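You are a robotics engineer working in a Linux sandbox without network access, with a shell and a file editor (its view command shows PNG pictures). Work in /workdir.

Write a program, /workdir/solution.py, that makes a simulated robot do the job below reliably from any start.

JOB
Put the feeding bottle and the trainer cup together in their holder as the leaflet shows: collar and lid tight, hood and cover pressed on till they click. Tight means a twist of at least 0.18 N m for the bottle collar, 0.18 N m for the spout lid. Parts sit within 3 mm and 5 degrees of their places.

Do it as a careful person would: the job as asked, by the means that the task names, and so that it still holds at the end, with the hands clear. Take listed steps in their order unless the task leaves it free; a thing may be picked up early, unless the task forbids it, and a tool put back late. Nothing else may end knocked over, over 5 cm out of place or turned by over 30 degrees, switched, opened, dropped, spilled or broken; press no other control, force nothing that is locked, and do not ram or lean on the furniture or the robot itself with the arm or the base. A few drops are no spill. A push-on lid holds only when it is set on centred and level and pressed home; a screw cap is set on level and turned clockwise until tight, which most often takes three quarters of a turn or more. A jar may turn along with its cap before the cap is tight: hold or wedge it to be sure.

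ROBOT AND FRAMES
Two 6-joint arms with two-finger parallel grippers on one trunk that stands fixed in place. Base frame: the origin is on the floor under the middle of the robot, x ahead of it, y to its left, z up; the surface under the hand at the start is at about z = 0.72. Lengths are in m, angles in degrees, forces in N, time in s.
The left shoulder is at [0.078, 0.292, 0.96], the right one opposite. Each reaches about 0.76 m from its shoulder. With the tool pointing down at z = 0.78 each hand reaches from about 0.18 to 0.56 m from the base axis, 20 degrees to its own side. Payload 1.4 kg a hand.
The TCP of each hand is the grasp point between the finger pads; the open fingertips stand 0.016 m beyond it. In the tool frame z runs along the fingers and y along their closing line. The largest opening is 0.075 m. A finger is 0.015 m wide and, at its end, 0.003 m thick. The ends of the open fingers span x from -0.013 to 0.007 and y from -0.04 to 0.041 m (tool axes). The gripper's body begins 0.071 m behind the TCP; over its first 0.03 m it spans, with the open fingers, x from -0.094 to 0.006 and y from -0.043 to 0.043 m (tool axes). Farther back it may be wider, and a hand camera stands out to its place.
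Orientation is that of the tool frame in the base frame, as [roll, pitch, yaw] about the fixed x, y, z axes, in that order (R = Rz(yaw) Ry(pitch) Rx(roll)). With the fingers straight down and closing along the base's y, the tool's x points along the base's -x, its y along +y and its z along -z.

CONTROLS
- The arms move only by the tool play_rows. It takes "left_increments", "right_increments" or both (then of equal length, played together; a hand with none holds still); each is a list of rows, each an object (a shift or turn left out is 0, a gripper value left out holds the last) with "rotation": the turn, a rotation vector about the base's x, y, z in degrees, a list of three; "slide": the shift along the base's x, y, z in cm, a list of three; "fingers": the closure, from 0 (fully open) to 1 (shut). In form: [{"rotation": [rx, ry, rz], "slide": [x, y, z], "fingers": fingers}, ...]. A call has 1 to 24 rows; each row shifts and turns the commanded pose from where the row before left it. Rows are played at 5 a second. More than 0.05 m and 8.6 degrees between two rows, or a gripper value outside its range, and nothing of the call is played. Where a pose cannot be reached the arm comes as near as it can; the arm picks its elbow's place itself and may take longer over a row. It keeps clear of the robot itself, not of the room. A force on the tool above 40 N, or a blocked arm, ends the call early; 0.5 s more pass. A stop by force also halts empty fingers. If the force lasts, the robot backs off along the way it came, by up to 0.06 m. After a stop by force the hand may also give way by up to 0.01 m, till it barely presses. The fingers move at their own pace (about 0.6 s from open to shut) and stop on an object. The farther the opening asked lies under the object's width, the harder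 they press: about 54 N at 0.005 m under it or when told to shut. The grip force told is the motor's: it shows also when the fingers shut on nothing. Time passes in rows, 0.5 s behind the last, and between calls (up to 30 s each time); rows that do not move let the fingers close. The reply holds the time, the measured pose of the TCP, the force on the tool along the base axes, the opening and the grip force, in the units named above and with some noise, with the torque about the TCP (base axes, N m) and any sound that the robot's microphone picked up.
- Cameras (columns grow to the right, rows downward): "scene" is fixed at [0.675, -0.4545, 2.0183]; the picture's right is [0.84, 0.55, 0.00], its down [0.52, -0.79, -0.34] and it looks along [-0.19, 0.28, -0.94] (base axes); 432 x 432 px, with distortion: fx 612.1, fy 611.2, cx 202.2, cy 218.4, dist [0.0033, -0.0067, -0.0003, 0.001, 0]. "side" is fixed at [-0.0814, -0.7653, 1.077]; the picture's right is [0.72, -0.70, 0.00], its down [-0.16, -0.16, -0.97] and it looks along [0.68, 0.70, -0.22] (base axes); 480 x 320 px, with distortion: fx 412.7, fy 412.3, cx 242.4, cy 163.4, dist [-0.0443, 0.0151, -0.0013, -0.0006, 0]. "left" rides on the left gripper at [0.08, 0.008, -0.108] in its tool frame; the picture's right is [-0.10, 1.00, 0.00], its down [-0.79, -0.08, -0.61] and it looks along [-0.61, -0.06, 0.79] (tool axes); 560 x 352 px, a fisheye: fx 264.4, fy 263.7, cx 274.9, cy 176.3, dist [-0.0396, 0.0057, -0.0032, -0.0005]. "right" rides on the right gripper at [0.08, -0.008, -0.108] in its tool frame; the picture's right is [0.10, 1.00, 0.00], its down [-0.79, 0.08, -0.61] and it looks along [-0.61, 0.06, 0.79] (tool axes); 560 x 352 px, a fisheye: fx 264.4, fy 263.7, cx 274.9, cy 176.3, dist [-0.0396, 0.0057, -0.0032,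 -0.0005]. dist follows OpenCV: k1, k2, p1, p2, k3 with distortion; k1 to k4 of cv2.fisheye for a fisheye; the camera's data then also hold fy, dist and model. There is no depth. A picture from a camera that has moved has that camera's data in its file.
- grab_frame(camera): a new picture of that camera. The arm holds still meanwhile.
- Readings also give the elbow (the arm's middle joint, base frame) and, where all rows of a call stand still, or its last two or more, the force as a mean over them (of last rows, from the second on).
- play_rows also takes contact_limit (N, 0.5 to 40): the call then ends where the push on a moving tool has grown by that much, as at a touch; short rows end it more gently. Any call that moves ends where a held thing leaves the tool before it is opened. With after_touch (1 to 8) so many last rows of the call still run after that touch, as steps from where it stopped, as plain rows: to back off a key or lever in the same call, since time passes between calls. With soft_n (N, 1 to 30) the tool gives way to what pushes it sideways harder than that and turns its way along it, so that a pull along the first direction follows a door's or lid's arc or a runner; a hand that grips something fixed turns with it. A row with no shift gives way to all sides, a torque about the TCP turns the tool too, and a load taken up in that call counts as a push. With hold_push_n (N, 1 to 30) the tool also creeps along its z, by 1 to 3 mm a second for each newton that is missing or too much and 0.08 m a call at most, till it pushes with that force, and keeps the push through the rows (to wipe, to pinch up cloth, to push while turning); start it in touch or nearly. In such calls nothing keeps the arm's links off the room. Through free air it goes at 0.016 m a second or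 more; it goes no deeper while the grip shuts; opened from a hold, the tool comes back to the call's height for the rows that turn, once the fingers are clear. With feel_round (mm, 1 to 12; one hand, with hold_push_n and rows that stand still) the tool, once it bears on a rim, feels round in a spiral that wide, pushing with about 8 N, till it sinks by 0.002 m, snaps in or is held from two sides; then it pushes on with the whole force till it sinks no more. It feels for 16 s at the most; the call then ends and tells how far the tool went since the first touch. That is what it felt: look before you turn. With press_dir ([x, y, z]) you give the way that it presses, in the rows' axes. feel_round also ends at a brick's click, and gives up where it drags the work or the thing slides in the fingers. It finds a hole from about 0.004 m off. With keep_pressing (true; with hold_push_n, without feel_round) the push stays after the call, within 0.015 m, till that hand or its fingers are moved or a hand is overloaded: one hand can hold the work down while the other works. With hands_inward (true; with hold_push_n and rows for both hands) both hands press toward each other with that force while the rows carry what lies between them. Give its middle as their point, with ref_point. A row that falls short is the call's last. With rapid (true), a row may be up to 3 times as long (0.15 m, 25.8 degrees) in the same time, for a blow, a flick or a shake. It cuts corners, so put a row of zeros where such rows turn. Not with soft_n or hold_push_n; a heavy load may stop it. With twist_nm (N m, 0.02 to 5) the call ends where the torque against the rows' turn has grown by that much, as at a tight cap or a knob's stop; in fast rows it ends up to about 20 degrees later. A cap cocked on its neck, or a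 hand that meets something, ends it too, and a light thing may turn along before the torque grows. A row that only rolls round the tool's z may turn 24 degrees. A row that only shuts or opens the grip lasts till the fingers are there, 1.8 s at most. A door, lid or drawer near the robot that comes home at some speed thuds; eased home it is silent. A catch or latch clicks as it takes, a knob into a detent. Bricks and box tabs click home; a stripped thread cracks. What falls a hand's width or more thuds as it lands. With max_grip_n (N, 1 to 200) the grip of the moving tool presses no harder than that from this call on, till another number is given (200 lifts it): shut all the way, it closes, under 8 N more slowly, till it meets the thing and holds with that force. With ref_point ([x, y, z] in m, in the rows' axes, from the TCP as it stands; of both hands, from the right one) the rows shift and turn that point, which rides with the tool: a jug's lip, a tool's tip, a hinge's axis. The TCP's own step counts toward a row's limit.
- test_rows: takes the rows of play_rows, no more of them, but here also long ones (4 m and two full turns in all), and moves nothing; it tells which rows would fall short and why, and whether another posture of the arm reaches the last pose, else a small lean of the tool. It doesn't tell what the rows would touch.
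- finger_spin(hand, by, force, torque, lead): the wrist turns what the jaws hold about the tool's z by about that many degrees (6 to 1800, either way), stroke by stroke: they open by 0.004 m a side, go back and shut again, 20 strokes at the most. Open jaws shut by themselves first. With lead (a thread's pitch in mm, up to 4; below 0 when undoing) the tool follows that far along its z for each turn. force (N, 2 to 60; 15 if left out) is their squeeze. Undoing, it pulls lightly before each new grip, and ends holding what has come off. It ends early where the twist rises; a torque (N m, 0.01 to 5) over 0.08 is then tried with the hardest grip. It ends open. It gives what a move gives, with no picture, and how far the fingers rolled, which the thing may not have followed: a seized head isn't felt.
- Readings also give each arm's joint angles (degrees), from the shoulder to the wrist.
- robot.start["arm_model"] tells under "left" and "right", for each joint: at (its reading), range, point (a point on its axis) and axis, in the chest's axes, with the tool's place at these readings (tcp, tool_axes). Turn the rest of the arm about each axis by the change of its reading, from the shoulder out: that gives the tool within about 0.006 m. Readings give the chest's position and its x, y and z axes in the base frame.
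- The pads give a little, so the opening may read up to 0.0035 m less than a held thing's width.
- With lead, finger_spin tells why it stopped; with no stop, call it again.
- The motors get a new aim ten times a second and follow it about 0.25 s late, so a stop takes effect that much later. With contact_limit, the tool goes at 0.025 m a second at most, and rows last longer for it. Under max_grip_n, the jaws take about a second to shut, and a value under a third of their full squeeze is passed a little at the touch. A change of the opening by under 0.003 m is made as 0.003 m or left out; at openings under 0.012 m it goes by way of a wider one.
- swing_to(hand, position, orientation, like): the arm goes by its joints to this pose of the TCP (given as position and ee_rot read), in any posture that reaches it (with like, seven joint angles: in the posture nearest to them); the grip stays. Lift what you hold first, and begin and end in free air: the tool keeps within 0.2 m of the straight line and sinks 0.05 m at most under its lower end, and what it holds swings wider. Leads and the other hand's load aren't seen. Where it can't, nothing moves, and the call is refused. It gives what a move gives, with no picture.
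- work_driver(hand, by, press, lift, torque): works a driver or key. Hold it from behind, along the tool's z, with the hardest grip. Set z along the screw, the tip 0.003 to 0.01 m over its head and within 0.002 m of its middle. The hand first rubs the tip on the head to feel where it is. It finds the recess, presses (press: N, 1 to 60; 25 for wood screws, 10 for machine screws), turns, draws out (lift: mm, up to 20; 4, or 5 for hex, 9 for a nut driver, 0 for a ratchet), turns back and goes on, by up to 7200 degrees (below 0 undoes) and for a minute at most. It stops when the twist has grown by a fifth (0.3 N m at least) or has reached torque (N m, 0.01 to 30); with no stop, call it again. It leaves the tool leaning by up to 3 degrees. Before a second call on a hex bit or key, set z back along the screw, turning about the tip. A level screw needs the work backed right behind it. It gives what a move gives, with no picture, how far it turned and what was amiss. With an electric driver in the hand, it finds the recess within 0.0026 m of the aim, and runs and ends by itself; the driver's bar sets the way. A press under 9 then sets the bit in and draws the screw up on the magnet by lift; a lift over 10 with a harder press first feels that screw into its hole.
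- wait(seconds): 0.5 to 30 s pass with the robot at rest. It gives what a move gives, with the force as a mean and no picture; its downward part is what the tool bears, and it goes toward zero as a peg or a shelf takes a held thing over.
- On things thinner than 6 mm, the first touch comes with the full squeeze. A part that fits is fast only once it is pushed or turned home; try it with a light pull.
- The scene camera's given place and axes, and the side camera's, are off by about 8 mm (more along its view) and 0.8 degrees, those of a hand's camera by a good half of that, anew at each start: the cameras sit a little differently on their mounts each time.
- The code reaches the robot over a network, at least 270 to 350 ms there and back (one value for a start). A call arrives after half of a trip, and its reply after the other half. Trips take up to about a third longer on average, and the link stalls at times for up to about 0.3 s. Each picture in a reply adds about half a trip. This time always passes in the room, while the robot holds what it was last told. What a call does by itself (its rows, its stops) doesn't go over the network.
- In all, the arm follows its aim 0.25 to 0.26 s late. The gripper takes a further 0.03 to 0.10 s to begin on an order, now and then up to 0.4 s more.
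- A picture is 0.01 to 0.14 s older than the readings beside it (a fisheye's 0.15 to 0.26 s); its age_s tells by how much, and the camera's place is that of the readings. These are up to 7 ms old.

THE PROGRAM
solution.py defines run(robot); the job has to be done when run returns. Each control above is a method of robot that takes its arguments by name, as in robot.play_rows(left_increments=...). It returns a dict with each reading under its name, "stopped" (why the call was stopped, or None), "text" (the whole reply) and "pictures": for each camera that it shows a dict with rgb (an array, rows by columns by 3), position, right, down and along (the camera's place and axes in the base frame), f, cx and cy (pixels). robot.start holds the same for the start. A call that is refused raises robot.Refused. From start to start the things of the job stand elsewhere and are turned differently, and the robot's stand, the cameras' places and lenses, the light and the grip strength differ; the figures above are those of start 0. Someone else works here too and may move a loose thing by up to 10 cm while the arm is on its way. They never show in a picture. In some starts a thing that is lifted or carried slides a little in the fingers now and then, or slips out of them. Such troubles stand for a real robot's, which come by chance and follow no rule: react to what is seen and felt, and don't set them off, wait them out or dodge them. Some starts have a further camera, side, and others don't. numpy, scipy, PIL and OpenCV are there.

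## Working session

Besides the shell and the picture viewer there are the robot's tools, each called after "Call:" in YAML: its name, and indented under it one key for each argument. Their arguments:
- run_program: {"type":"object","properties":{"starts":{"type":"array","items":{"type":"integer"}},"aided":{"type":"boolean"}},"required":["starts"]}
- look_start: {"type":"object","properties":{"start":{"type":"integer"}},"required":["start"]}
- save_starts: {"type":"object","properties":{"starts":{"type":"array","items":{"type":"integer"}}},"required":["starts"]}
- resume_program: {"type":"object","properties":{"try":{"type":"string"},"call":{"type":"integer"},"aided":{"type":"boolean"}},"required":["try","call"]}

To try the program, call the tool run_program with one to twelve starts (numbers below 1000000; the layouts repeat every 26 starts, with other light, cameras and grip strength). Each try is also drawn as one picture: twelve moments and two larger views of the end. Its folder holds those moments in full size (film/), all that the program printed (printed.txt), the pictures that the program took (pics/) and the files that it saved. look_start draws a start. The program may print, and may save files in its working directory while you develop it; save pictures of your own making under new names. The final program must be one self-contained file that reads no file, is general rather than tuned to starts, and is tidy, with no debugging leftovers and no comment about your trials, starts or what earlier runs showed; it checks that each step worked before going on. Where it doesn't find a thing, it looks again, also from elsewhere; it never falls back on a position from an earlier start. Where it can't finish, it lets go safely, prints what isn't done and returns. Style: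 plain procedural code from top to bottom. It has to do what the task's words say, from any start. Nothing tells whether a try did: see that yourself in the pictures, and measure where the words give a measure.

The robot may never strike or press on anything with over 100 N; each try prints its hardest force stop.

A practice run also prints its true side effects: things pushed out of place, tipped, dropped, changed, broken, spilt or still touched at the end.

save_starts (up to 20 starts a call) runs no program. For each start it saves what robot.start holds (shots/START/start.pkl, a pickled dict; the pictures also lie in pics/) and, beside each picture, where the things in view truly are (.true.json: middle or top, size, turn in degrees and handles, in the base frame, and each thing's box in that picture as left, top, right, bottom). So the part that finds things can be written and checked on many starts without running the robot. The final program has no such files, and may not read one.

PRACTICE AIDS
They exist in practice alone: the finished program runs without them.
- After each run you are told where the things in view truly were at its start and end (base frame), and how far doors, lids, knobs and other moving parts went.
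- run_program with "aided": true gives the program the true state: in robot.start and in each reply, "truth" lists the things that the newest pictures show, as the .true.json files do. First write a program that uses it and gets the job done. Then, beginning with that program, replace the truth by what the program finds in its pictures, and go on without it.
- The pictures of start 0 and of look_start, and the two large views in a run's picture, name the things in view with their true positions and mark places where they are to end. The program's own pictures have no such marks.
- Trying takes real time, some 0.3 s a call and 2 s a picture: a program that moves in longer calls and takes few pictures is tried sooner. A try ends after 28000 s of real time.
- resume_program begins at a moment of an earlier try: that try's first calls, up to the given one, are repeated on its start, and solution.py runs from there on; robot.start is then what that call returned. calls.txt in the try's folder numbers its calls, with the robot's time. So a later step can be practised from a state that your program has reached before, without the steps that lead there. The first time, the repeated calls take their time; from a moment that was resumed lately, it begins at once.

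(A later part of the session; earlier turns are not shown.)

Call:
run_program:
  starts: [1063,1046,32,0,33]
  aided: true

```text
start 1063: the program ran to its end; ended at 1205 s after 829 calls; force stops 0; side effects: none; picture: runs/034_start1063/film.png
truly, at the start (base frame, m): feeding bottle middle [0.534, 0.168, 0.789], turned -90.0 degrees; vent tube middle [0.554, 0.05, 0.77], turned -90.0 degrees; bottle teat middle [0.432, 0.165, 0.746], turned -90.0 degrees; trainer cup middle [0.538, -0.115, 0.77], turned -90.0 degrees; handle ring middle [0.522, -0.208, 0.759], turned 0.0 degrees; bottle collar middle [0.432, 0.248, 0.737], turned -90.0 degrees; bottle hood middle [0.534, 0.252, 0.747], turned -90.0 degrees; spout lid middle [0.432, -0.128, 0.749], turned -90.0 degrees; spout cover middle [0.414, -0.215, 0.742], turned -90.0 degrees; twin holder middle [0.452, 0.02, 0.736], turned -90.0 degrees; right pink door pivot pin middle [0.408, 0.699, 0.866], slid to -0.0 (shut 0.0, open 0.008); drying tray middle [0.482, 0.02, 0.752], turned -90.0 degrees; leaflet middle [0.715, -0.21, 0.853], turned -90.0 degrees; screwdriver middle [0.58, -0.469, 0.731], turned 84.0 degrees; screwdriver middle [0.618, 0.451, 0.733], turned 42.0 degrees; loose right pink cabinet door middle [0.592, 0.727, 0.855], turned 132.0 degrees
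truly, at the end (base frame, m): feeding bottle middle [0.451, 0.072, 0.794], turned -98.0 degrees; vent tube middle [0.451, 0.072, 0.825], turned -75.0 degrees; bottle teat middle [0.452, 0.071, 0.882], turned -135.0 degrees; trainer cup middle [0.474, -0.031, 0.773], turned -88.0 degrees; handle ring middle [0.485, -0.029, 0.774], turned 44.0 degrees; bottle collar middle [0.432, 0.248, 0.737], turned -90.0 degrees; bottle hood middle [0.534, 0.252, 0.747], turned -90.0 degrees; spout lid middle [0.432, -0.128, 0.749], turned -90.0 degrees; spout cover middle [0.414, -0.215, 0.742], turned -90.0 degrees; screwdriver middle [0.58, -0.469, 0.731], turned 84.0 degrees; right pink door handle screw middle [0.441, 0.683, 0.884], turned to 0.0 degrees (shut 0.0, open 720.0); right pink door pivot pin middle [0.408, 0.699, 0.866], slid to -0.0 (shut 0.0, open 0.008); screwdriver middle [0.618, 0.451, 0.733], turned 42.0 degrees; leaflet middle [0.715, -0.21, 0.853], turned -90.0 degrees; twin holder middle [0.452, 0.02, 0.736], turned -90.0 degrees; drying tray middle [0.482, 0.02, 0.752], turned -90.0 degrees
truly, parts that move: right pink door pivot pin slides from 0 (shut) to 8 (open) mm: -0 at the start, -0 to -0 on the way, -0 at the end; left teal door handle screw turns from 0 (shut) to 720 (open) degrees: -0 at the start, -0 to -0 on the way, -0 at the end; left teal door pivot pin slides from 0 (shut) to 8 (open) mm: -0 at the start, -0 to -0 on the way, -0 at the end; left pink door pivot pin slides from 0 (shut) to 8 (open) mm: -0 at the start, -0 to -0 on the way, -0 at the end; left orange cabinet door turns from 0 (shut) to 150 (open) degrees: 0 at the start, 0 to 0 on the way, 0 at the end; loose left panel upper front barb slides from 0 (shut) to 4 (open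) mm: -0 at the start, -0 to -0 on the way, -0 at the end; left orange door handle screw turns from 0 (shut) to 720 (open) degrees: 0 at the start, 0 to 0 on the way, 0 at the end; right orange cabinet door turns from 0 (shut) to 150 (open) degrees: 0 at the start, 0 to 0 on the way, 0 at the end

start 1046: the program ran to its end; ended at 1180 s after 820 calls; force stops 0; side effects: none; picture: runs/034_start1046/film.png
truly, at the start (base frame, m): feeding bottle middle [0.584, 0.168, 0.789], turned -90.0 degrees; vent tube middle [0.604, 0.05, 0.77], turned -90.0 degrees; bottle teat middle [0.482, 0.165, 0.746], turned -90.0 degrees; trainer cup middle [0.588, -0.115, 0.77], turned -90.0 degrees; handle ring middle [0.572, -0.208, 0.759], turned 0.0 degrees; bottle collar middle [0.482, 0.248, 0.737], turned -90.0 degrees; bottle hood middle [0.584, 0.252, 0.747], turned -90.0 degrees; spout lid middle [0.482, -0.128, 0.749], turned -90.0 degrees; spout cover middle [0.464, -0.215, 0.742], turned -90.0 degrees; right pink door handle screw middle [0.491, 0.683, 0.884], turned to 0.0 degrees (shut 0.0, open 720.0); screwdriver middle [0.63, -0.469, 0.731], turned 84.0 degrees; cabinet top panel middle [0.284, -0.815, 0.74], turned -94.0 degrees
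truly, at the end (base frame, m): feeding bottle middle [0.503, 0.071, 0.794], turned -105.0 degrees; vent tube middle [0.503, 0.071, 0.825], turned -92.0 degrees; bottle teat middle [0.503, 0.071, 0.882], turned -135.0 degrees; trainer cup middle [0.503, -0.033, 0.775], turned -94.0 degrees; handle ring middle [0.503, -0.033, 0.777], turned 16.0 degrees; bottle collar middle [0.482, 0.248, 0.737], turned -90.0 degrees; bottle hood middle [0.584, 0.252, 0.747], turned -90.0 degrees; spout lid middle [0.482, -0.128, 0.749], turned -90.0 degrees; spout cover middle [0.464, -0.215, 0.742], turned -90.0 degrees; screwdriver middle [0.63, -0.469, 0.731], turned 84.0 degrees; right pink door handle screw middle [0.491, 0.683, 0.884], turned to 0.0 degrees (shut 0.0, open 720.0); screwdriver middle [0.668, 0.451, 0.733], turned 42.0 degrees
truly, parts that move: right pink door handle screw turns from 0 (shut) to 720 (open) degrees: 0 at the start, 0 to 0 on the way, 0 at the end; left teal door pivot pin slides from 0 (shut) to 8 (open) mm: -0 at the start, -0 to -0 on the way, -0 at the end; left teal door handle screw turns from 0 (shut) to 720 (open) degrees: -0 at the start, -0 to -0 on the way, -0 at the end; left pink door pivot pin slides from 0 (shut) to 8 (open) mm: -0 at the start, -0 to -0 on the way, -0 at the end; left orange cabinet door turns from 0 (shut) to 150 (open) degrees: 0 at the start, 0 to 0 on the way, 0 at the end; loose left panel upper front barb slides from 0 (shut) to 4 (open) mm: -0 at the start, -0 to -0 on the way, -0 at the end; left orange door handle screw turns from 0 (shut) to 720 (open) degrees: 0 at the start, 0 to 0 on the way, 0 at the end; loose right panel upper rear barb slides from 0 (shut) to 4 (open) mm: -0 at the start, -0 to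 -0 on the way, -0 at the end

start 32: the program ran to its end; ended at 1139 s after 855 calls; force stops 0; side effects: none; picture: runs/034_start32/film.png
truly, at the start (base frame, m): feeding bottle middle [0.584, 0.168, 0.789], turned -90.0 degrees; vent tube middle [0.604, 0.05, 0.77], turned -90.0 degrees; bottle teat middle [0.482, 0.165, 0.746], turned -90.0 degrees; trainer cup middle [0.588, -0.115, 0.77], turned -90.0 degrees; handle ring middle [0.572, -0.208, 0.759], turned 0.0 degrees; bottle collar middle [0.482, 0.248, 0.737], turned -90.0 degrees; bottle hood middle [0.584, 0.252, 0.747], turned -90.0 degrees; spout lid middle [0.482, -0.128, 0.749], turned -90.0 degrees; spout cover middle [0.464, -0.215, 0.742], turned -90.0 degrees; screwdriver middle [0.63, -0.469, 0.731], turned 84.0 degrees; cabinet top panel middle [0.284, -0.815, 0.74], turned -94.0 degrees
truly, at the end (base frame, m): feeding bottle middle [0.503, 0.071, 0.794], turned -102.0 degrees; vent tube middle [0.504, 0.071, 0.825], turned -77.0 degrees; bottle teat middle [0.504, 0.07, 0.882], turned -131.0 degrees; trainer cup middle [0.502, -0.032, 0.775], turned -95.0 degrees; handle ring middle [0.502, -0.033, 0.777], turned 14.0 degrees; bottle collar middle [0.482, 0.248, 0.737], turned -90.0 degrees; bottle hood middle [0.584, 0.252, 0.747], turned -90.0 degrees; spout lid middle [0.482, -0.128, 0.749], turned -90.0 degrees; spout cover middle [0.464, -0.215, 0.742], turned -90.0 degrees; screwdriver middle [0.63, -0.469, 0.731], turned 84.0 degrees; screwdriver middle [0.668, 0.451, 0.733], turned 42.0 degrees
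truly, parts that move: left teal door pivot pin slides from 0 (shut) to 8 (open) mm: -0 at the start, -0 to -0 on the way, -0 at the end; left teal door handle screw turns from 0 (shut) to 720 (open) degrees: -0 at the start, -0 to -0 on the way, -0 at the end; left pink door pivot pin slides from 0 (shut) to 8 (open) mm: -0 at the start, -0 to -0 on the way, -0 at the end; left orange cabinet door turns from 0 (shut) to 150 (open) degrees: 0 at the start, 0 to 0 on the way, 0 at the end; loose left panel upper front barb slides from 0 (shut) to 4 (open) mm: -0 at the start, -0 to -0 on the way, -0 at the end; loose right panel upper rear barb slides from 0 (shut) to 4 (open) mm: -0 at the start, -0 to -0 on the way, -0 at the end; right orange cabinet door turns from 0 (shut) to 150 (open) degrees: 0 at the start, 0 to 0 on the way, 0 at the end; left orange door handle screw turns from 0 (shut) to 720 (open) degrees: 0 at the start, 0 to 0 on the way, 0 at the end

start 0: the program ran to its end; ended at 1097 s after 814 calls; force stops 0; side effects: none; picture: runs/034_start0/film.png
truly, at the start (base frame, m): feeding bottle middle [0.534, 0.118, 0.789], turned -90.0 degrees; vent tube middle [0.554, 0.0, 0.77], turned -90.0 degrees; bottle teat middle [0.432, 0.115, 0.746], turned -90.0 degrees; trainer cup middle [0.538, -0.165, 0.77], turned -90.0 degrees; handle ring middle [0.522, -0.258, 0.759], turned 0.0 degrees; bottle collar middle [0.432, 0.198, 0.737], turned -90.0 degrees; bottle hood middle [0.534, 0.202, 0.747], turned -90.0 degrees; spout lid middle [0.432, -0.178, 0.749], turned -90.0 degrees; spout cover middle [0.414, -0.265, 0.742], turned -90.0 degrees; twin holder middle [0.452, -0.03, 0.736], turned -90.0 degrees; drying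 tray middle [0.482, -0.03, 0.752], turned -90.0 degrees; screwdriver middle [0.618, 0.401, 0.733], turned 42.0 degrees; leaflet middle [0.72, -0.25, 0.853], turned -89.0 degrees
truly, at the end (base frame, m): feeding bottle middle [0.453, 0.021, 0.794], turned -104.0 degrees; vent tube middle [0.453, 0.021, 0.825], turned -73.0 degrees; bottle teat middle [0.453, 0.021, 0.882], turned -134.0 degrees; trainer cup middle [0.453, -0.082, 0.775], turned -90.0 degrees; handle ring middle [0.452, -0.082, 0.777], turned 15.0 degrees; bottle collar middle [0.432, 0.198, 0.737], turned -90.0 degrees; bottle hood middle [0.534, 0.202, 0.747], turned -90.0 degrees; spout lid middle [0.432, -0.178, 0.749], turned -90.0 degrees; spout cover middle [0.414, -0.265, 0.742], turned -90.0 degrees; screwdriver middle [0.58, -0.519, 0.731], turned 84.0 degrees; screwdriver middle [0.618, 0.401, 0.733], turned 42.0 degrees; leaflet middle [0.72, -0.25, 0.853], turned -89.0 degrees; drying tray middle [0.482, -0.03, 0.752], turned -90.0 degrees; twin holder middle [0.452, -0.03, 0.736], turned -90.0 degrees; loose right pink cabinet door middle [0.592, 0.677, 0.855], turned 132.0 degrees
truly, parts that move: right teal door handle screw turns from 0 (shut) to 720 (open) degrees: 0 at the start, 0 to 0 on the way, 0 at the end; right pink door handle screw turns from 0 (shut) to 720 (open) degrees: 0 at the start, 0 to 0 on the way, 0 at the end; left teal door pivot pin slides from 0 (shut) to 8 (open) mm: -0 at the start, -0 to -0 on the way, -0 at the end; right teal door pivot pin slides from 0 (shut) to 8 (open) mm: -0 at the start, -0 to -0 on the way, -0 at the end; left teal door handle screw turns from 0 (shut) to 720 (open) degrees: -0 at the start, -0 to -0 on the way, -0 at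 the end; left pink door pivot pin slides from 0 (shut) to 8 (open) mm: -0 at the start, -0 to -0 on the way, -0 at the end; left orange cabinet door turns from 0 (shut) to 150 (open) degrees: 0 at the start, 0 to 0 on the way, 0 at the end; loose left panel upper front barb slides from 0 (shut) to 4 (open) mm: -0 at the start, -0 to -0 on the way, -0 at the end

start 33: the program ran to its end; ended at 1491 s after 1007 calls; force stops 0; side effects: none; picture: runs/034_start33/film.png
truly, at the start (base frame, m): feeding bottle middle [0.584, 0.168, 0.789], turned -90.0 degrees; vent tube middle [0.604, 0.05, 0.77], turned -90.0 degrees; bottle teat middle [0.482, 0.165, 0.746], turned -90.0 degrees; trainer cup middle [0.588, -0.115, 0.77], turned -90.0 degrees; handle ring middle [0.572, -0.208, 0.759], turned 0.0 degrees; bottle collar middle [0.482, 0.248, 0.737], turned -90.0 degrees; bottle hood middle [0.584, 0.252, 0.747], turned -90.0 degrees; spout lid middle [0.482, -0.128, 0.749], turned -90.0 degrees; spout cover middle [0.464, -0.215, 0.742], turned -90.0 degrees; right pink door handle screw middle [0.491, 0.683, 0.884], turned to 0.0 degrees (shut 0.0, open 720.0); screwdriver middle [0.63, -0.469, 0.731], turned 84.0 degrees; cabinet top panel middle [0.284, -0.815, 0.74], turned -94.0 degrees; loose right pink cabinet door middle [0.642, 0.727, 0.855], turned 132.0 degrees; screwdriver middle [0.668, 0.451, 0.733], turned 42.0 degrees
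truly, at the end (base frame, m): feeding bottle middle [0.503, 0.071, 0.794], turned -106.0 degrees; vent tube middle [0.503, 0.071, 0.825], turned -61.0 degrees; bottle teat middle [0.503, 0.071, 0.882], turned -135.0 degrees; trainer cup middle [0.503, -0.031, 0.775], turned -75.0 degrees; handle ring middle [0.503, -0.032, 0.777], turned 15.0 degrees; bottle collar middle [0.482, 0.248, 0.737], turned -90.0 degrees; bottle hood middle [0.584, 0.252, 0.747], turned -90.0 degrees; spout lid middle [0.482, -0.128, 0.749], turned -90.0 degrees; spout cover middle [0.464, -0.215, 0.742], turned -90.0 degrees; right pink door handle screw middle [0.491, 0.683, 0.884], turned to 0.0 degrees (shut 0.0, open 720.0); screwdriver middle [0.63, -0.469, 0.731], turned 84.0 degrees; screwdriver middle [0.668, 0.451, 0.733], turned 42.0 degrees; twin holder middle [0.502, 0.02, 0.736], turned -90.0 degrees
truly, parts that move: right pink door handle screw turns from 0 (shut) to 720 (open) degrees: 0 at the start, 0 to 0 on the way, 0 at the end; left teal door pivot pin slides from 0 (shut) to 8 (open) mm: -0 at the start, -0 to -0 on the way, -0 at the end; left teal door handle screw turns from 0 (shut) to 720 (open) degrees: -0 at the start, -0 to -0 on the way, -0 at the end; left pink door pivot pin slides from 0 (shut) to 8 (open) mm: -0 at the start, -0 to -0 on the way, -0 at the end; left orange cabinet door turns from 0 (shut) to 150 (open) degrees: 0 at the start, 0 to 0 on the way, 0 at the end; right orange cabinet door turns from 0 (shut) to 150 (open) degrees: 0 at the start, 0 to 0 on the way, 0 at the end; left orange door handle screw turns from 0 (shut) to 720 (open) degrees: 0 at the start, 0 to 0 on the way, 0 at the end; loose right panel upper rear barb slides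 from 0 (shut) to 4 (open) mm: -0 at the start, -0 to -0 on the way, -0 at the end
```

```bash
cd /workdir && ls runs | tail -8 && grep -h EXP runs/034_*/printed.txt | head -20 && cat s10.py
```

```text
033_start1048
033_start1061
033_start1063
034_start0
034_start1046
034_start1063
034_start32
034_start33
EXP teat 0 0.002 1 -0.2 -0.5 11.4 -0.2 0.3 4.0 0.6
EXP teat 1 0.002 0 -0.2 0.2 10.8 1.3 -0.4 7.5 17.2
EXP teat -2 0.002 1 -2.5 -0.2 11.6 -0.5 -0.1 4.3 0.5
EXP teat -1 0.002 1 -0.9 0.0 11.1 0.7 -0.2 5.2 0.4
EXP teat -2 0.0008 1 -2.1 0.6 12.5 -0.6 0.1 4.7 3.6
EXP teat 0 0.0008 0 -0.2 -0.1 11.3 1.8 0.3 7.9 0.7
EXP teat -2 0.0008 0 -2.3 -0.1 12.2 -0.5 0.5 7.6 0.3
EXP teat -2 0.002 1 -1.4 0.4 12.3 -0.0 -0.2 6.7 0.4
EXP teat -2 0.002 1 -2.4 0.4 11.7 -0.9 0.0 4.9 0.3
EXP teat 0 0.002 0 0.0 0.5 12.0 2.6 -0.8 9.1 1.0
EXP teat 1 0.002 0 1.4 0.3 12.2 2.4 -0.9 8.8 0.4
EXP teat 0 0.0008 1 0.1 0.1 12.0 -1.0 -0.2 2.9 0.3
EXP teat 1 0.0008 1 1.0 0.2 11.2 -0.5 -0.4 4.0 1.0
EXP teat -1 0.0008 0 -1.8 -0.8 10.8 1.0 -1.1 8.6 0.7
EXP teat -1 0.0008 1 0.1 -0.4 12.1 -0.9 0.0 4.6 0.4
EXP teat 1 0.0008 1 0.6 0.3 11.3 0.6 -0.2 5.5 0.7
EXP teat 1 0.0008 0 1.1 0.3 11.5 2.1 -1.6 9.4 0.9
EXP teat 1 0.002 0 1.4 0.5 11.8 3.7 0.7 9.6 3.3
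EXP teat -1 0.002 1 -0.9 0.4 12.2 -1.2 0.1 2.8 0.6
EXP teat -1 0.002 1 -2.4 0.1 11.1 -1.1 0.3 4.1 1.0
_set_on = set_on; DONE = set()
def set_on(name, hand, yaw):
    if name in ('teat', 'ring') and name not in DONE:
        DONE.add(name)
        entry, catch = STEPS[name]["entry"], STEPS[name]["catch"]
        hover_over_seat(name, hand, yaw)
        if entry > catch:
            settle(hand, holding_pose(name, yaw, entry + 0.005), 0.002)
            settle(hand, holding_pose(name, yaw, catch + 0.012), 0.002)
            see_in_hand(name, hand, 1, 2)
        for i in np.random.default_rng(int(NOW['reply']['time_s'] * 10)).permutation(24):
            off, pace = [-2, -1, 0, 1][i % 4], [0.002, 0.0008][i // 4 % 2]
            hd = yaw_turn(tool_yaw(pose_of(hand)))
            aside = pose(hd @ (off / 1000, 0, 0))
            settle(hand, aside @ holding_pose(name, yaw, catch + 0.005), 0.001)
            see_in_hand(name, hand)
            settle(hand, aside @ holding_pose(name, yaw, catch + 0.003), 0.0006, 5)
            A = 1000 * (pose_of(name)[:3, 3] - seat_of(name)[:3, 3]) @ hd
            glide(hand, aside @ holding_pose(name, yaw, catch - 0.005), pace)
            see_in_hand(name, hand, 1, 5)
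            _, height, lean = off_seat(name)
            B = 1000 * (pose_of(name)[:3, 3] - seat_of(name)[:3, 3]) @ hd
            print('EXP', name, off, pace, int(height < catch - 0.002 and lean < 5), *np.round(np.r_[A, B, lean], 1))
            glide(hand, holding_pose(name, yaw, catch + 0.006), 0.003)
    return _set_on(name, hand, yaw)
_fit_part = fit_part
def fit_part(name):
    if name == 'lid':
        return False
    if name in ('collar', 'hood'):
        return True
    return _fit_part(name)
def script():
    _run(NOW['robot'])
```

```bash
cd /workdir && wc -l src/*.py && cat src/f_job.py
```

```text
  199 src/a_geom.py
   81 src/b_shapes.py
  113 src/c_edges.py
  517 src/d_belief.py
  241 src/e_motion.py
  609 src/f_job.py
 1760 total


# ---------------------------------------------------------------- looking round

SEARCH_ORDER = ["cup", "ring", "lid", "cover", "vent", "hood", "teat", "bottle", "collar"]
VIEWS = [(-0.09, 0.11, 0), (-0.06, 0.17, -25), (-0.1, 0.04, 0), (-0.03, 0.28, -50), (-0.16, 0.22, 0)]


def inspect(hand, view, sought=None):
    """Looks over one side of the tray, forgets the parts that are gone from their places and searches for all unknown ones.
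    The sought part may also be lying, or have dropped onto its seat."""
    x, y, yaw = view
    park(OTHER[hand])
    tray = pose_of("tray")
    travel(hand, tool_pose(apply(tray, (x, y * SIDE[hand], 0.21)), yaw_of(tray) + yaw * SIDE[hand], 15), FULL_OPENING)
    pic = take_picture(hand)
    if not NOW[hand].get("placed"):
        NOW[hand]["placed"] = find_tray(pic)
    if NOW[hand]["placed"]:
        missed = fit([pic], KNOWN | {hand})[1]
        if "holder" in missed:
            find_holder([pic])
        KNOWN.difference_update(name for name in missed & loose_parts() if level_distance(pose_of(name), pose_of(hand + " camera")) < 0.33)
        for name in SEARCH_ORDER:
            if name not in KNOWN:
                search(pic, name, *((LEANS[name], perches_of(name)) if name == sought else ()))
        fit([pic], KNOWN | {hand})


def survey():
    """Finds tray, holder and parts, and with them how far each hand is from its readings."""
    for hand in HANDS:
        park(hand)
        pictures, parked = [NOW["robot"].start["pictures"][hand]], pose_of(hand)
        for degrees in (0, 20, -15, 35):
            travel(hand, swung(parked, parked[:3, 3], degrees * SIDE[hand]))
            pictures.append(take_picture(hand))
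            if find_fingers(hand, pictures):
                break
        else:
            raise Trouble(f"the {hand} hand's camera does not see its fingers")
    find_tray(take_picture("scene"))
    for hand in HANDS:
        for number, view in enumerate(VIEWS):
            if number < 2 or not NOW[hand]["placed"]:
                inspect(hand, view)
        if not NOW[hand]["placed"]:
            raise Trouble(f"the {hand} hand's camera does not find the tray")


def examine(name):
    """Looks at a part closely from two sides, to tell how it stands or lies."""
    middle = apply(pose_of(name), SURFACE[name].mean(0))
    hand = "left" if middle[1] > pose_of("holder")[1, 3] else "right"
    park(OTHER[hand])
    solids, points, trials = hand_solids(hand, FULL_OPENING), obstacles(hand), []
    for yaw in bearing_from(hand, middle) + np.array([-30, 30]):
        views = [tool_pose(middle + yaw_turn(yaw) @ (-0.015, 0, height), yaw, 20) for height in np.arange(0.09, 0.22, 0.02)]
        travel(hand, next((T for T in views if clearance(solids, T, points) > 0.03), views[-1]), FULL_OPENING)
        pic = take_picture(hand)
        forget(name)
        fit([pic], KNOWN | {hand})
        again = [(score + share, T, sigmas) for score, first, sigmas in trials for share, T in best_fit([pic], name, [first], sigmas) if share > 0.55]
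        trials = again or candidates(pic, name, LEANS[name], perches_of(name))
        print('NOTE examine', name, [(round(s, 2), round(lean_of(T))) for s, T, _ in sorted(trials, key=lambda t: -t[0])[:6]])  # dev
        accept(name, trials)


def locate(name):
    """Looks from one place after another till the part is found."""
    hands = sorted(HANDS, key=lambda hand: -SIDE[hand] * (pose_of(name)[1, 3] - pose_of("tray")[1, 3]))
    for hand, view in [(hand, view) for views in (VIEWS[:2], VIEWS[2:]) for hand in hands for view in views]:
        if name not in KNOWN:
            inspect(hand, view, name)
            if name in KNOWN:
                examine(name)
    return name in KNOWN


# ---------------------------------------------------------------- taking a part to its seat

# For each part: what it goes on and where it comes to rest there; how far above that seat it is clear of everything (entry)
# and where it has to be well centred (catch); the height of the fingertips on it, its width there and the grip force;
# how far it sinks when it is screwed or snapped on, and the push that this takes.
STEPS = dict(
    bottle=dict(base="holder", seat=(0, 0.052, 0.005), entry=0.018, catch=0.018, tips=0.082, width=0.052, force=25),
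    vent=dict(base="bottle", seat=(0, 0, 0.0495), entry=0.079, catch=0.011, tips=0.0822, width=0.017, force=15),
    teat=dict(base="vent", seat=(0, 0, 0.0806), entry=0.009, catch=0.009, tips=0.0055, width=0.027, force=6, squeezed=0.025),
    collar=dict(base="bottle", seat=(0, 0, 0.1215), entry=0.050, catch=0.011, tips=0.005, width=0.049, force=25, screw=0.004, push=26),
    hood=dict(base="collar", seat=(0, 0, 0.0204), entry=0.035, catch=0.005, tips=0.007, width=0.0476, force=18, snap=0.002, push=28),
    cup=dict(base="holder", seat=(0, -0.052, 0.005), entry=0.018, catch=0.018, tips=0.048, width=0.056, force=25),
    ring=dict(base="cup", seat=(0, 0, 0.068), entry=0.067, catch=0.022, tips=-0.004, width=0.0566, force=20),
    lid=dict(base="cup", seat=(0, 0, 0.076), entry=0.014, catch=0.014, tips=0.008, width=0.056, force=25, screw=0.004, push=22),
    cover=dict(base="lid", seat=(0, 0, 0.0242), entry=0.025, catch=0.006, tips=0.007, width=0.0546, force=18, snap=0.002, push=26),
)
# A lying ring leaves no room for a grip across it, so it is pinched by its wall: this far from its axis, and this thick.
WALL_RADIUS, WALL_WIDTH = 0.0255, 0.007
PUSHES = (6, 12, 18, 24, 30, 36, 42, 42)
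TIGHT_TWIST = 0.21
IDLE_TWIST = (0.06, 0.15)      # on a loose cap the wrist's friction reads as a twist in this range
SEATED = set()
MISSED_GRASPS = []


def jar_of(name):
    return name if STEPS[name]["base"] == "holder" else jar_of(STEPS[name]["base"])


def seat_of(name, yaw=0.0):
    """The pose in which the part comes to rest."""
    return pose(apply(pose_of(STEPS[name]["base"]), STEPS[name]["seat"]), yaw_turn(yaw))


def perches_of(name):
    """Poses of a part that has dropped onto its seat or is caught above it."""
    yaws = range(0, 180, 15) if name == "ring" else [0]
    return [raised(seat_of(name, yaw), height) for yaw in yaws for height in (0, STEPS[name]["catch"])]


def off_seat(name):
    """How far the part is from its seat, sideways and in height, and how far it leans against its base."""
    T = inverse(pose_of(STEPS[name]["base"])) @ pose_of(name)
    off = T[:3, 3] - STEPS[name]["seat"]
    return np.hypot(off[0], off[1]), off[2], lean_of(T)


def on_seat(name):
    sideways, height, lean = off_seat(name)
    return sideways < 0.003 and -0.004 - STEPS[name].get("screw", 0.001) < height < 0.003 and lean < 5


def width_of(name):
    return WALL_WIDTH if name == "ring" and NOW.get("by wall") else STEPS[name]["width"]


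def opening_for(name):
    return min(FULL_OPENING, width_of(name) + (0.012 if width_of(name) < 0.02 else 0.02))


def grips_on(name, standing):
    """Poses of the tool in the part's frame, each with its cost. They may all be swung about the part's axis."""
    tips = STEPS[name]["tips"] * UP
    if standing:
        return [((tilt - 22) / 10, tool_pose(tips, 0, tilt)) for tilt in (22, 30, 38, 46, 54)]
    places, tilts = [pose(tips + 0.0065 * UP)], range(-178, 180, 10)
    if NOW["by wall"]:
        places = [places[0] @ pose((0, WALL_RADIUS, 0), turn(np.radians([roll, 0, 0])) @ yaw_turn(flip)) for roll in (0, -90) for flip in (0, 180)]
        tilts = range(-26, 55, 8)
    return [(abs(tilt - 22) / 20 + 6 * (1 - depth), place @ tool_pose(np.zeros(3), 0, tilt) @ pose(depth * (FINGERTIP - PADS)))
            for place in places for tilt in tilts for depth in (1, 0.65)]


def upright_grasp(name, yaw, tilt):
    return tool_pose(apply(pose_of(name), STEPS[name]["tips"] * UP), yaw, tilt)


def touches_only_pads(name, grip):
    points, gap = SURFACE[name], 0.002 if name == "ring" else 0.0004
    wide = points[np.hypot(points[:, 0], points[:, 1]) > STEPS[name]["width"] / 2 + 0.002]
    return (clearance(PALM + WRIST, grip, points, -1) > 0.005 and clearance(gripper_solids(width_of(name)), grip, wide, -1) > gap
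            and clearance(gripper_solids(opening_for(name)), grip, points, -1) > gap)


def hold_cost(hand, T, solids, points, lift, push=0):
    """How awkward and cramped it is to have the tool at T and to lift it from there (inf if that cannot be done)."""
    awkward = abs(wrapped(tool_yaw(T) - bearing_from(hand, T[:3, 3])))
    if awkward > 112 or clearance(solids[:6], T, points, ground_at(T[:3, 3])) < 0.0015 or clearance(solids[6:], T, points) < 0.008:
        return np.inf
    room = clearance(solids, T, points, -1)
    if room < 0.002 or not (reachable(hand, T, 0.8 * push, 4) and reachable(hand, raised(T, lift), 0, 4)):
        return np.inf
    stretched = not (reachable(hand, T, push) and reachable(hand, raised(T, lift)))
    return awkward / 40 + 150 * max(0, 0.02 - room) + 6 * stretched + 1.2 * (not reachable(hand, raised(T, lift + 0.04)))


def best_seating(name, hand, grip):
    """The cost of seating the part with this grip on it, and the part's yaw that suits the hand best."""
    step, stack = STEPS[name], [part for part in with_load(jar_of(name)) if part != name]
    below = np.vstack([apply(pose_of(part), SURFACE[part]) for part in stack + ["holder"]])
    height = step["catch"] + 0.009 if NOW["by wall"] else 0
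    if abs(grip[2, 1]) > 0.5 or clearance(gripper_solids(width_of(name)) + WRIST, raised(seat_of(name), height) @ grip, below, -1) < -0.002:
        return np.inf, 0
    solids, points = gripper_solids(opening_for(name)) + WRIST, obstacles(hand, stack + [name, OTHER[hand]])
    lift, push = step["entry"] + 0.016 - height, step["push"] if "snap" in step else 0
    return min((hold_cost(hand, raised(seat_of(name, yaw), height) @ grip, solids, points, lift, push), yaw) for yaw in range(0, 360, 15))


def plan_grasp(name):
    """Chooses the hand and the tool's pose on a standing or lying part: best one with which the part can be seated at once."""
    part, standing = pose_of(name), lean_of(pose_of(name)) < 25
    NOW["by wall"] = name == "ring" and not standing
    if standing:
        part = pose(apply(part, STEPS[name]["tips"] * UP) - STEPS[name]["tips"] * UP, yaw_turn(yaw_of(part)))
    options = []
    for hand, (way, (cost, grip)), yaw in product(HANDS, enumerate(grips_on(name, standing)), range(0, 360, 15 if standing else 6)):
        grasp = part @ swung(grip, np.zeros(3), yaw)
        if grasp[2, 2] < -0.5 and abs(grasp[2, 1]) < (0.8 if name == "ring" else 0.2):
            cost += 4 * abs(grasp[2, 1]) + (name == "ring") * abs(wrapped(yaw, 180)) / 45
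            cost += 5 * max(0, -SIDE[hand] * (part[1, 3] - pose_of("holder")[1, 3]))
            options.append((cost + 3 * sum(distance(grasp, missed) < 0.05 for missed in MISSED_GRASPS), hand, way, grasp))
    best, seating = (np.inf, None, None), {}
    solids, points = gripper_solids(opening_for(name)) + WRIST, {hand: obstacles(hand, [name, OTHER[hand]]) for hand in HANDS}
    for cost, hand, way, grasp in sorted(options, key=lambda option: option[0]):
        if cost + seating.get((hand, way), 0) < best[0]:
            cost += hold_cost(hand, grasp, solids, points[hand], 0.05)
            if cost < best[0] and touches_only_pads(name, inverse(part) @ grasp):
                if (hand, way) not in seating:
                    seating[hand, way] = min(15, best_seating(name, hand, inverse(part) @ grasp)[0])
                best = min(best, (cost + seating[hand, way], hand, grasp), key=lambda option: option[0])
    if best[0] == np.inf:
        raise Trouble(f"no hand can take the {name}")
    print(name, best[1], 'yaw %.0f cost %.1f' % (tool_yaw(best[2]), best[0]))  # dev
    return best[1:]


def close_on(name, hand, force):
    """Shuts the fingers on the part. Unless it is a cap on its neck, it moves with the hand from now on."""
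    set_fingers(hand, STEPS[name].get("squeezed", 0), force)
    if not max(EMPTY_OPENING, width_of(name) - 0.006) < NOW[hand]["opening"] < width_of(name) + 0.003:
        set_fingers(hand, opening_for(name))
        MISSED_GRASPS.append(pose_of(hand))
        SEATED.discard(name)
        forget(name)
        raise Trouble(f"the fingers do not hold the {name}")
    if name not in SEATED:
        attach(name, hand, np.r_[0.0006, 0.003, 0.0004, np.radians([2, 1, 1])])
        if not NOW["by wall"]:
            centre_in_fingers(name)


def see_in_hand(name, hand, slide=0.0, pivot=0.0, watched=True):
    """Finds how the part sits in the fingers, with the hand's own camera and, where that is watching, the other hand's.
    Returns all things that the pictures confirm."""
    for slide, pivot in ((slide, pivot), (3, 8)):
        if NOW[hand]["opening"] < EMPTY_OPENING:
            raise Trouble(f"the {name} has slipped out of the fingers")
        loosen(name, slide, pivot)
        seen = look(*[hand, OTHER[hand]][:1 + watched])
        if name in seen:
            return seen
    raise Trouble(f"the {name} is not seen in the fingers")


def height_to_clear(name, tool):
    """How far the tool has to rise till its fingertips are clear of the part."""
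    return max(apply(pose_of(part), SURFACE[part])[:, 2].max() for part in with_load(name)) - apply(tool, FINGERTIP)[2] + 0.016


def take_hold(name, hand, grasp, force):
    """Brings the fingers round the part, looking at it on the way, and grips it. A lying part is approached along the fingers."""
    planned = pose_of(name)
    back, tips = UP if lean_of(planned) < 25 else -grasp[:3, 2], apply(inverse(planned) @ grasp, FINGERTIP)
    above = (height_to_clear(name, grasp) + 0.004) / back[2]
    park(OTHER[hand])
    travel(hand, pose(above * back) @ grasp, opening_for(name))
    set_fingers(hand, opening_for(name))
    for heights in ((above, 0.008), (0,), ()):
        seen = look(hand) & ({name, jar_of(name)} if name in SEATED else {name})
        shift = apply(pose_of(name), tips) - apply(planned, tips)
        if np.linalg.norm(shift) > 0.012 or pose_of(name)[:3, 2] @ planned[:3, 2] < 0.96:
            raise Trouble(f"the {name} has been moved")
        if not seen:
            if name not in SEATED:
                forget(name)
            raise Trouble(f"the {name} is not where it was")
        for height in heights:
            settle(hand, pose(shift + height * back) @ grasp, min(0.0025, 0.001 + height / 5))
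    close_on(name, hand, force)


def back_off(name, hand):
    glide(hand, raised(pose_of(hand), height_to_clear(name, pose_of(hand))), 0.01)


def leave(name, hand):
    """Lets go of a part that may come to rest in any way, so that it has to be found anew."""
    set_fingers(hand, opening_for(name))
    glide(hand, raised(pose_of(hand), 0.06), 0.01)
    forget(name)


def put_down(name, hand):
    """Sets a held part on a free spot of the tray, as near to upright as the hand can turn it, else with its top to the robot.
    The vent tube is laid down."""
    solids, points = hand_solids(hand, opening_for(name)), obstacles(hand, [OTHER[hand]])
    spots = apply(pose_of("tray"), [(x, y, 0.001) for x in np.arange(-0.065, 0.07, 0.026) for y in np.arange(-0.225, 0.23, 0.025)])
    spots = [spot for spot in spots if np.linalg.norm(points[:, :2] - spot[:2], axis=1).min() > 0.03]
    turns = [tool_pose(np.zeros(3), yaw, tilt) for yaw in range(-135, 136, 15) for tilt in range(-38, 47, 4)]
    for T in sorted(turns, key=lambda T: abs(lean_of(T @ MEAN[name]) - 80 * (name == "vent")) + 20 * (T @ MEAN[name])[0, 2]):
        surface = apply(T @ MEAN[name], SURFACE[name])
        foot = np.r_[surface[:, :2].mean(0), surface[:, 2].min()]
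        places = [pose(spot - foot) @ T for spot in spots]
        costs = [hold_cost(hand, place, solids[:-1], points, 0.03) + 4 * place[0, 3] if clearance(solids[-1:], place, points, -1) > 0.01 else np.inf
                 for place in places]
        if min(costs, default=np.inf) < np.inf:
            park(OTHER[hand])
            travel(hand, raised(places[np.argmin(costs)], 0.045))
            lower(hand, places[np.argmin(costs)])
            break
    else:
        raise Trouble(f"there is no room to put the {name} down")
    leave(name, hand)


def holding_pose(name, yaw, height):
    """Where the tool is when the part in it stands this high over its seat."""
    return raised(seat_of(name, yaw), height) @ inverse(MEAN[name])


def hover_over_seat(name, hand, yaw):
    """Carries the part over its seat, and brings the other hand's camera to watch from the side."""
    step = STEPS[name]
    for _ in range(3):
        seat = seat_of(name)
        park(OTHER[hand])
        travel(hand, holding_pose(name, yaw, step["entry"] + 0.014))
        watch(OTHER[hand], seat[:3, 3] + (step["catch"] + step["tips"] * (name == "vent")) * UP, step["entry"] + 0.014)
        if see_in_hand(name, hand, 2, 3) & set(with_load("holder")) and level_distance(seat, seat_of(name)) < 0.012:
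            return
    raise Trouble(f"the seat of the {name} is not where it was")


def set_on(name, hand, yaw):
    """Lowers the held part onto its seat. Short dips, the later ones a little to each side, show when it is well centred."""
    entry, catch = STEPS[name]["entry"], STEPS[name]["catch"]
    hover_over_seat(name, hand, yaw)
    if entry > catch:
        settle(hand, holding_pose(name, yaw, entry + 0.005), 0.002)
        settle(hand, holding_pose(name, yaw, catch + 0.012), 0.002)
        see_in_hand(name, hand, 1, 2)
    for dip in range(8):
        aside = pose(yaw_turn(144 * dip) @ (0.0008 * (dip > 2), 0, 0))
        if not reachable(hand, holding_pose(name, yaw, catch), margin=4):
            raise Trouble(f"the {name} has turned in the fingers")
        settle(hand, aside @ holding_pose(name, yaw, catch + 0.005), 0.001)
        see_in_hand(name, hand)
        settle(hand, aside @ holding_pose(name, yaw, catch + 0.003), 0.0006, 5)
        glide(hand, aside @ holding_pose(name, yaw, catch - 0.005), 0.002)
        see_in_hand(name, hand, 1, 5)
        _, height, lean = off_seat(name)
        print('dip %.1f %.1f' % (1000 * (height - catch), lean))  # dev
        if height < catch - 0.002 and lean < 5:
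            break
        glide(hand, raised(pose_of(hand), 0.009), 0.003)
    else:
        raise Trouble(f"the {name} does not go on")
    glide(hand, holding_pose(name, yaw, 0.006 if name == "ring" else -0.002), 0.002)
    see_in_hand(name, hand, 1, 3)
    print('down', np.array(off_seat(name)) * (1000, 1000, 1))  # dev


def slip_on(name, hand, yaw):
    """The finger inside a pinched ring cannot pass the neck, so the ring is let go well centred just over it."""
    hover_over_seat(name, hand, yaw)
    for height, tolerance in ((0.03, 0.002), (0.012, 0.001), (0.009, 0.0006)):
        settle(hand, holding_pose(name, yaw, STEPS[name]["catch"] + height), tolerance, 5)
        see_in_hand(name, hand)
    leave(name, hand)


def press_home(name, hand):
    """Pushes harder and harder till the click is heard."""
    set_fingers(hand, 0, 30)
    T = pose_of(hand)
    for push in PUSHES:
        if not NOW["clicked"]:
            follow(hand, [T] * 3, np.linspace(push - 4, push, 3), pressing=True)
    if not NOW["clicked"]:
        raise Trouble(f"the {name} does not click")
    SEATED.add(name)


def rest_on_base(name):
    """From now on the part moves with its base, and is expected on its seat."""
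    step = STEPS[name]
    attach(name, step["base"], spread(2, 6, 4, 1))
    seat = np.subtract(step["seat"], step.get("snap", 0) * UP)
    sigmas = spread(2, 0.5, 0.3, 0) if step["base"] == "holder" else spread(1, 2, 1.5, 0)
    impose(name, np.eye(6)[:5], np.r_[seat - MEAN[name][:3, 3], np.cross(MEAN[name][:3, 2], UP)[:2]], sigmas[:5])


def release(name, hand):
    ease_off(hand)
    set_fingers(hand, opening_for(name))
    rest_on_base(name)
    doubt(jar_of(name), spread(0.7, 0, 0, 0))
    back_off(name, hand)
    if name not in look(hand, OTHER[hand]) and name not in SEATED:
        forget(name)
        raise Trouble(f"the {name} is not seen on its seat")
    print('rest', np.array(off_seat(name)) * (1000, 1000, 1))  # dev
    if not on_seat(name):
        raise Trouble(f"the {name} does not sit right")


def bring(name):
    """Takes the part from wherever it is to its seat. If the first grip does not allow that, it is only stood up."""
    if on_seat(name) and "snap" not in STEPS[name]:
        rest_on_base(name)
        return SEATED.add(name)
    hand, grasp = plan_grasp(name)
    take_hold(name, hand, grasp, STEPS[name]["force"])
    see_in_hand(name, hand, watched=False)
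    glide(hand, raised(pose_of(hand), 0.045 if name == "vent" else 0.02), 0.008)
    see_in_hand(name, hand, watched=False)
    cost, yaw = best_seating(name, hand, inverse(MEAN[name]))
    if cost == np.inf:
        return put_down(name, hand)
    if NOW["by wall"]:
        return slip_on(name, hand, yaw)
    NOW["clicked"] = False
    set_on(name, hand, yaw)
    if "snap" in STEPS[name]:
        press_home(name, hand)
    release(name, hand)
    SEATED.add(name)


# ---------------------------------------------------------------- screwing

def plan_turning(name):
    """The hand and tilt that can turn the cap far in one stroke and push on it, with the tool's lowest and highest yaw."""
    solids, options = gripper_solids(opening_for(name)) + WRIST, []
    for hand in HANDS:
        points = obstacles(hand, with_load(jar_of(name)) + [OTHER[hand]])
        detour = 60 * level_distance(pose_of(hand), pose_of(name))
        for tilt in (22, 26, 30, 38):
            free = []
            for yaw in bearing_from(hand, pose_of(name)[:3, 3]) + np.arange(-65, 66, 5):
                grasp = upright_grasp(name, yaw, tilt)
                free = free + [yaw] if reachable(hand, grasp, STEPS[name]["push"]) and clearance(solids, grasp, points) > 0.012 else []
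                if len(free) > 10:
                    options.append((2 * tilt + detour - 5 * len(free), hand, tilt, free[0], free[-1]))
    if not options:
        raise Trouble(f"no hand can turn the {name}")
    print('turning', min(options)[1:])  # dev
    return min(options)[1:]


def open_on_cap(name, hand):
    """Lets go of a cap that is on its neck, and looks where it and its jar are now."""
    ease_off(hand)
    set_fingers(hand, opening_for(name))
    doubt("holder", spread(0.5, 0, 0, 0.5))
    doubt(jar_of(name), spread(1.5, 0, 0, 0))
    sunk = np.clip(-off_seat(name)[1], 0, STEPS[name]["screw"])
    believe(name, pose(STEPS[name]["seat"] - sunk * UP), spread(0.6, 1.5, 0.7, 0))
    if name == "lid":
        doubt("ring", spread(0.3, 0.3, 0.3, 40))
    if not look(hand) & {name, jar_of(name)}:
        raise Trouble(f"the {name} is not seen between the fingers")


def swing_round(name, hand, tilt, yaw):
    """Swings the open fingers round the cap to this yaw."""
    start = tool_yaw(pose_of(hand))
    follow(hand, [upright_grasp(name, between, tilt) for between in np.linspace(start, yaw, int(abs(yaw - start) / 6) + 2)[1:]])


def regrip(name, hand, tilt, yaw):
    swing_round(name, hand, tilt, yaw)
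    look(hand)
    settle(hand, upright_grasp(name, yaw, tilt), 0.001)
    close_on(name, hand, 200)


def turn_cap(name, hand, by):
    T, centre = pose_of(hand), pose_of(name)[:3, 3]
    follow(hand, [swung(T, centre, a) for a in np.linspace(0, by, int(abs(by) / 6) + 2)], 4)
    return swung(T, centre, by)


def handles_off():
    """The angle between the ring's handles and the holder's length."""
    return wrapped(yaw_of(pose_of("ring")) - yaw_of(pose_of("holder")) - 90, 180)


def align_handles(hand, tilt, low, high):
    """Turns the closed cup in its socket till the handles lie along the holder."""
    for _ in range(6):
        print('handles off', handles_off())  # dev
        if abs(handles_off()) < 2:
            return
        by = -np.clip(handles_off(), low - high, high - low)
        regrip("lid", hand, tilt, (low + high - by) / 2)
        turn_cap("lid", hand, by)
        open_on_cap("lid", hand)
    raise Trouble("the handles do not lie along the holder")


def screw_tight(name):
    """Turns the cap stroke by stroke. At each stroke's end a firm push wedges the jar in its socket and the twist is read."""
    (hand, tilt, low, high), push = plan_turning(name), STEPS[name]["push"]
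    easy = np.clip(bearing_from(hand, pose_of(name)[:3, 3]) + 20, low + 20, high)
    take_hold(name, hand, upright_grasp(name, easy, tilt), 200)
    turn_cap(name, hand, low - easy)
    open_on_cap(name, hand)
    strokes = []
    for _ in range(18):
        regrip(name, hand, tilt, high)
        T, centre = turn_cap(name, hand, low - high + 36), pose_of(name)[:3, 3]
        follow(hand, [T] * 4, np.linspace(10, push, 4))
        twists = [follow(hand, [swung(T, centre, -first - a) for a in (3, 6, 9, 12)], push)[hand + "_torque"][2] for first in (0, 12, 24)]
        print('twists', twists)  # dev
        open_on_cap(name, hand)
        strokes.append(np.mean(twists))
        twist = strokes[-1] - max(IDLE_TWIST[0], np.median([stroke for stroke in strokes if stroke < IDLE_TWIST[1]] or 0))
        if twist > TIGHT_TWIST:
            print(f"The {name} is tight at a twist of {twist:.2f} N m.")
            break
    else:
        raise Trouble(f"the {name} does not get tight")
    if name == "lid":
        align_handles(hand, tilt, low, high)
    swing_round(name, hand, tilt, easy)
    back_off(name, hand)
    look(hand)
    print('rest', np.array(off_seat(name)) * (1000, 1000, 1))  # dev
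    if not on_seat(name) or off_seat(name)[1] > -0.3 * STEPS[name]["screw"]:
        raise Trouble(f"the {name} has not gone down its thread")


# ---------------------------------------------------------------- the job

def let_go(name):
    """After a mishap: puts down what a hand still holds, opens the fingers and takes both hands away."""
    for hand in sorted(HANDS, key=lambda hand: level_distance(pose_of(hand), pose_of(name))):
        ease_off(hand)
        if name in SEATED:
            set_fingers(hand, opening_for(name))
        elif CARRIER.get(name) == hand and NOW[hand]["opening"] > EMPTY_OPENING:
            put_down(name, hand)
        elif CARRIER.get(name) == hand:
            forget(name)
    if name in CARRIER and name not in SEATED:
        attach(name, None, spread(0.5, 0.5, 0.5, 0))
    for hand in sorted(HANDS, key=lambda hand: level_distance(pose_of(hand), pose_of("holder"))):
        park(hand)


def give_up(hand):
    """The last resort: lowers what the hand holds till it stands on something, opens the fingers and takes them away."""
    for name in carried_by(hand):
        lower(hand, raised(pose_of(hand), TABLE - apply(pose_of(name), SURFACE[name])[:, 2].min()))
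        forget(name)
    ease_off(hand)
    set_fingers(hand, FULL_OPENING)
    glide(hand, raised(pose_of(hand), 0.08), 0.01)
    park(hand)


def fit_part(name):
    """Seats and fastens one part, beginning anew after a mishap. True if that is done."""
    mishap = False
    for _ in range(10):
        try:
            if mishap:
                let_go(name)
                mishap = False
            if name not in SEATED:
                if not locate(name):
                    print(f"The {name} is not to be found.")
                    return False
                bring(name)
            if name in SEATED:
                if "screw" in STEPS[name]:
                    screw_tight(name)
                return True
        except Trouble as trouble:
            print(f"Trouble: {trouble}.")
            mishap = True
    let_go(name)
    return False


def look_over():
    """Looks at bottle and cup from both sides. Returns the parts that are not as the leaflet shows."""
    for name in PARTS:
        doubt(name, spread(0.5, 0.5, 0.5, 3))
    seen = set()
    for hand in HANDS:
        park(OTHER[hand])
        travel(hand, tool_pose(apply(pose_of("holder"), (-0.09, 0.1 * SIDE[hand], 0.19)), -25 * SIDE[hand], 25), FULL_OPENING)
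        seen |= look(hand)
    amiss = [name for name in PARTS if not on_seat(name) or name in ("hood", "cover") and name not in seen]
    print('NOTE final', [n for n in PARTS if n not in seen], amiss, round(handles_off(), 1))  # dev
    return amiss or (["ring"] if abs(handles_off()) > 3.2 else [])


def run(robot):
    start_belief(robot)
    SEATED.clear()
    MISSED_GRASPS.clear()
    to_do = list(PARTS)
    try:
        survey()
        while to_do and fit_part(to_do[0]):
            to_do.pop(0)
        to_do = to_do or look_over()
        if to_do == ["ring"] and fit_part("lid"):
            to_do = look_over()
        for hand in sorted(HANDS, key=lambda hand: level_distance(pose_of(hand), pose_of("holder"))):
            park(hand)
    except Trouble as trouble:
        print(f"Giving up: {trouble}.")
        for hand in HANDS:
            with suppress(Trouble):
                give_up(hand)
    print("Not done: " + ", ".join(to_do) + "." if to_do else "The bottle and the cup are put together.")
```

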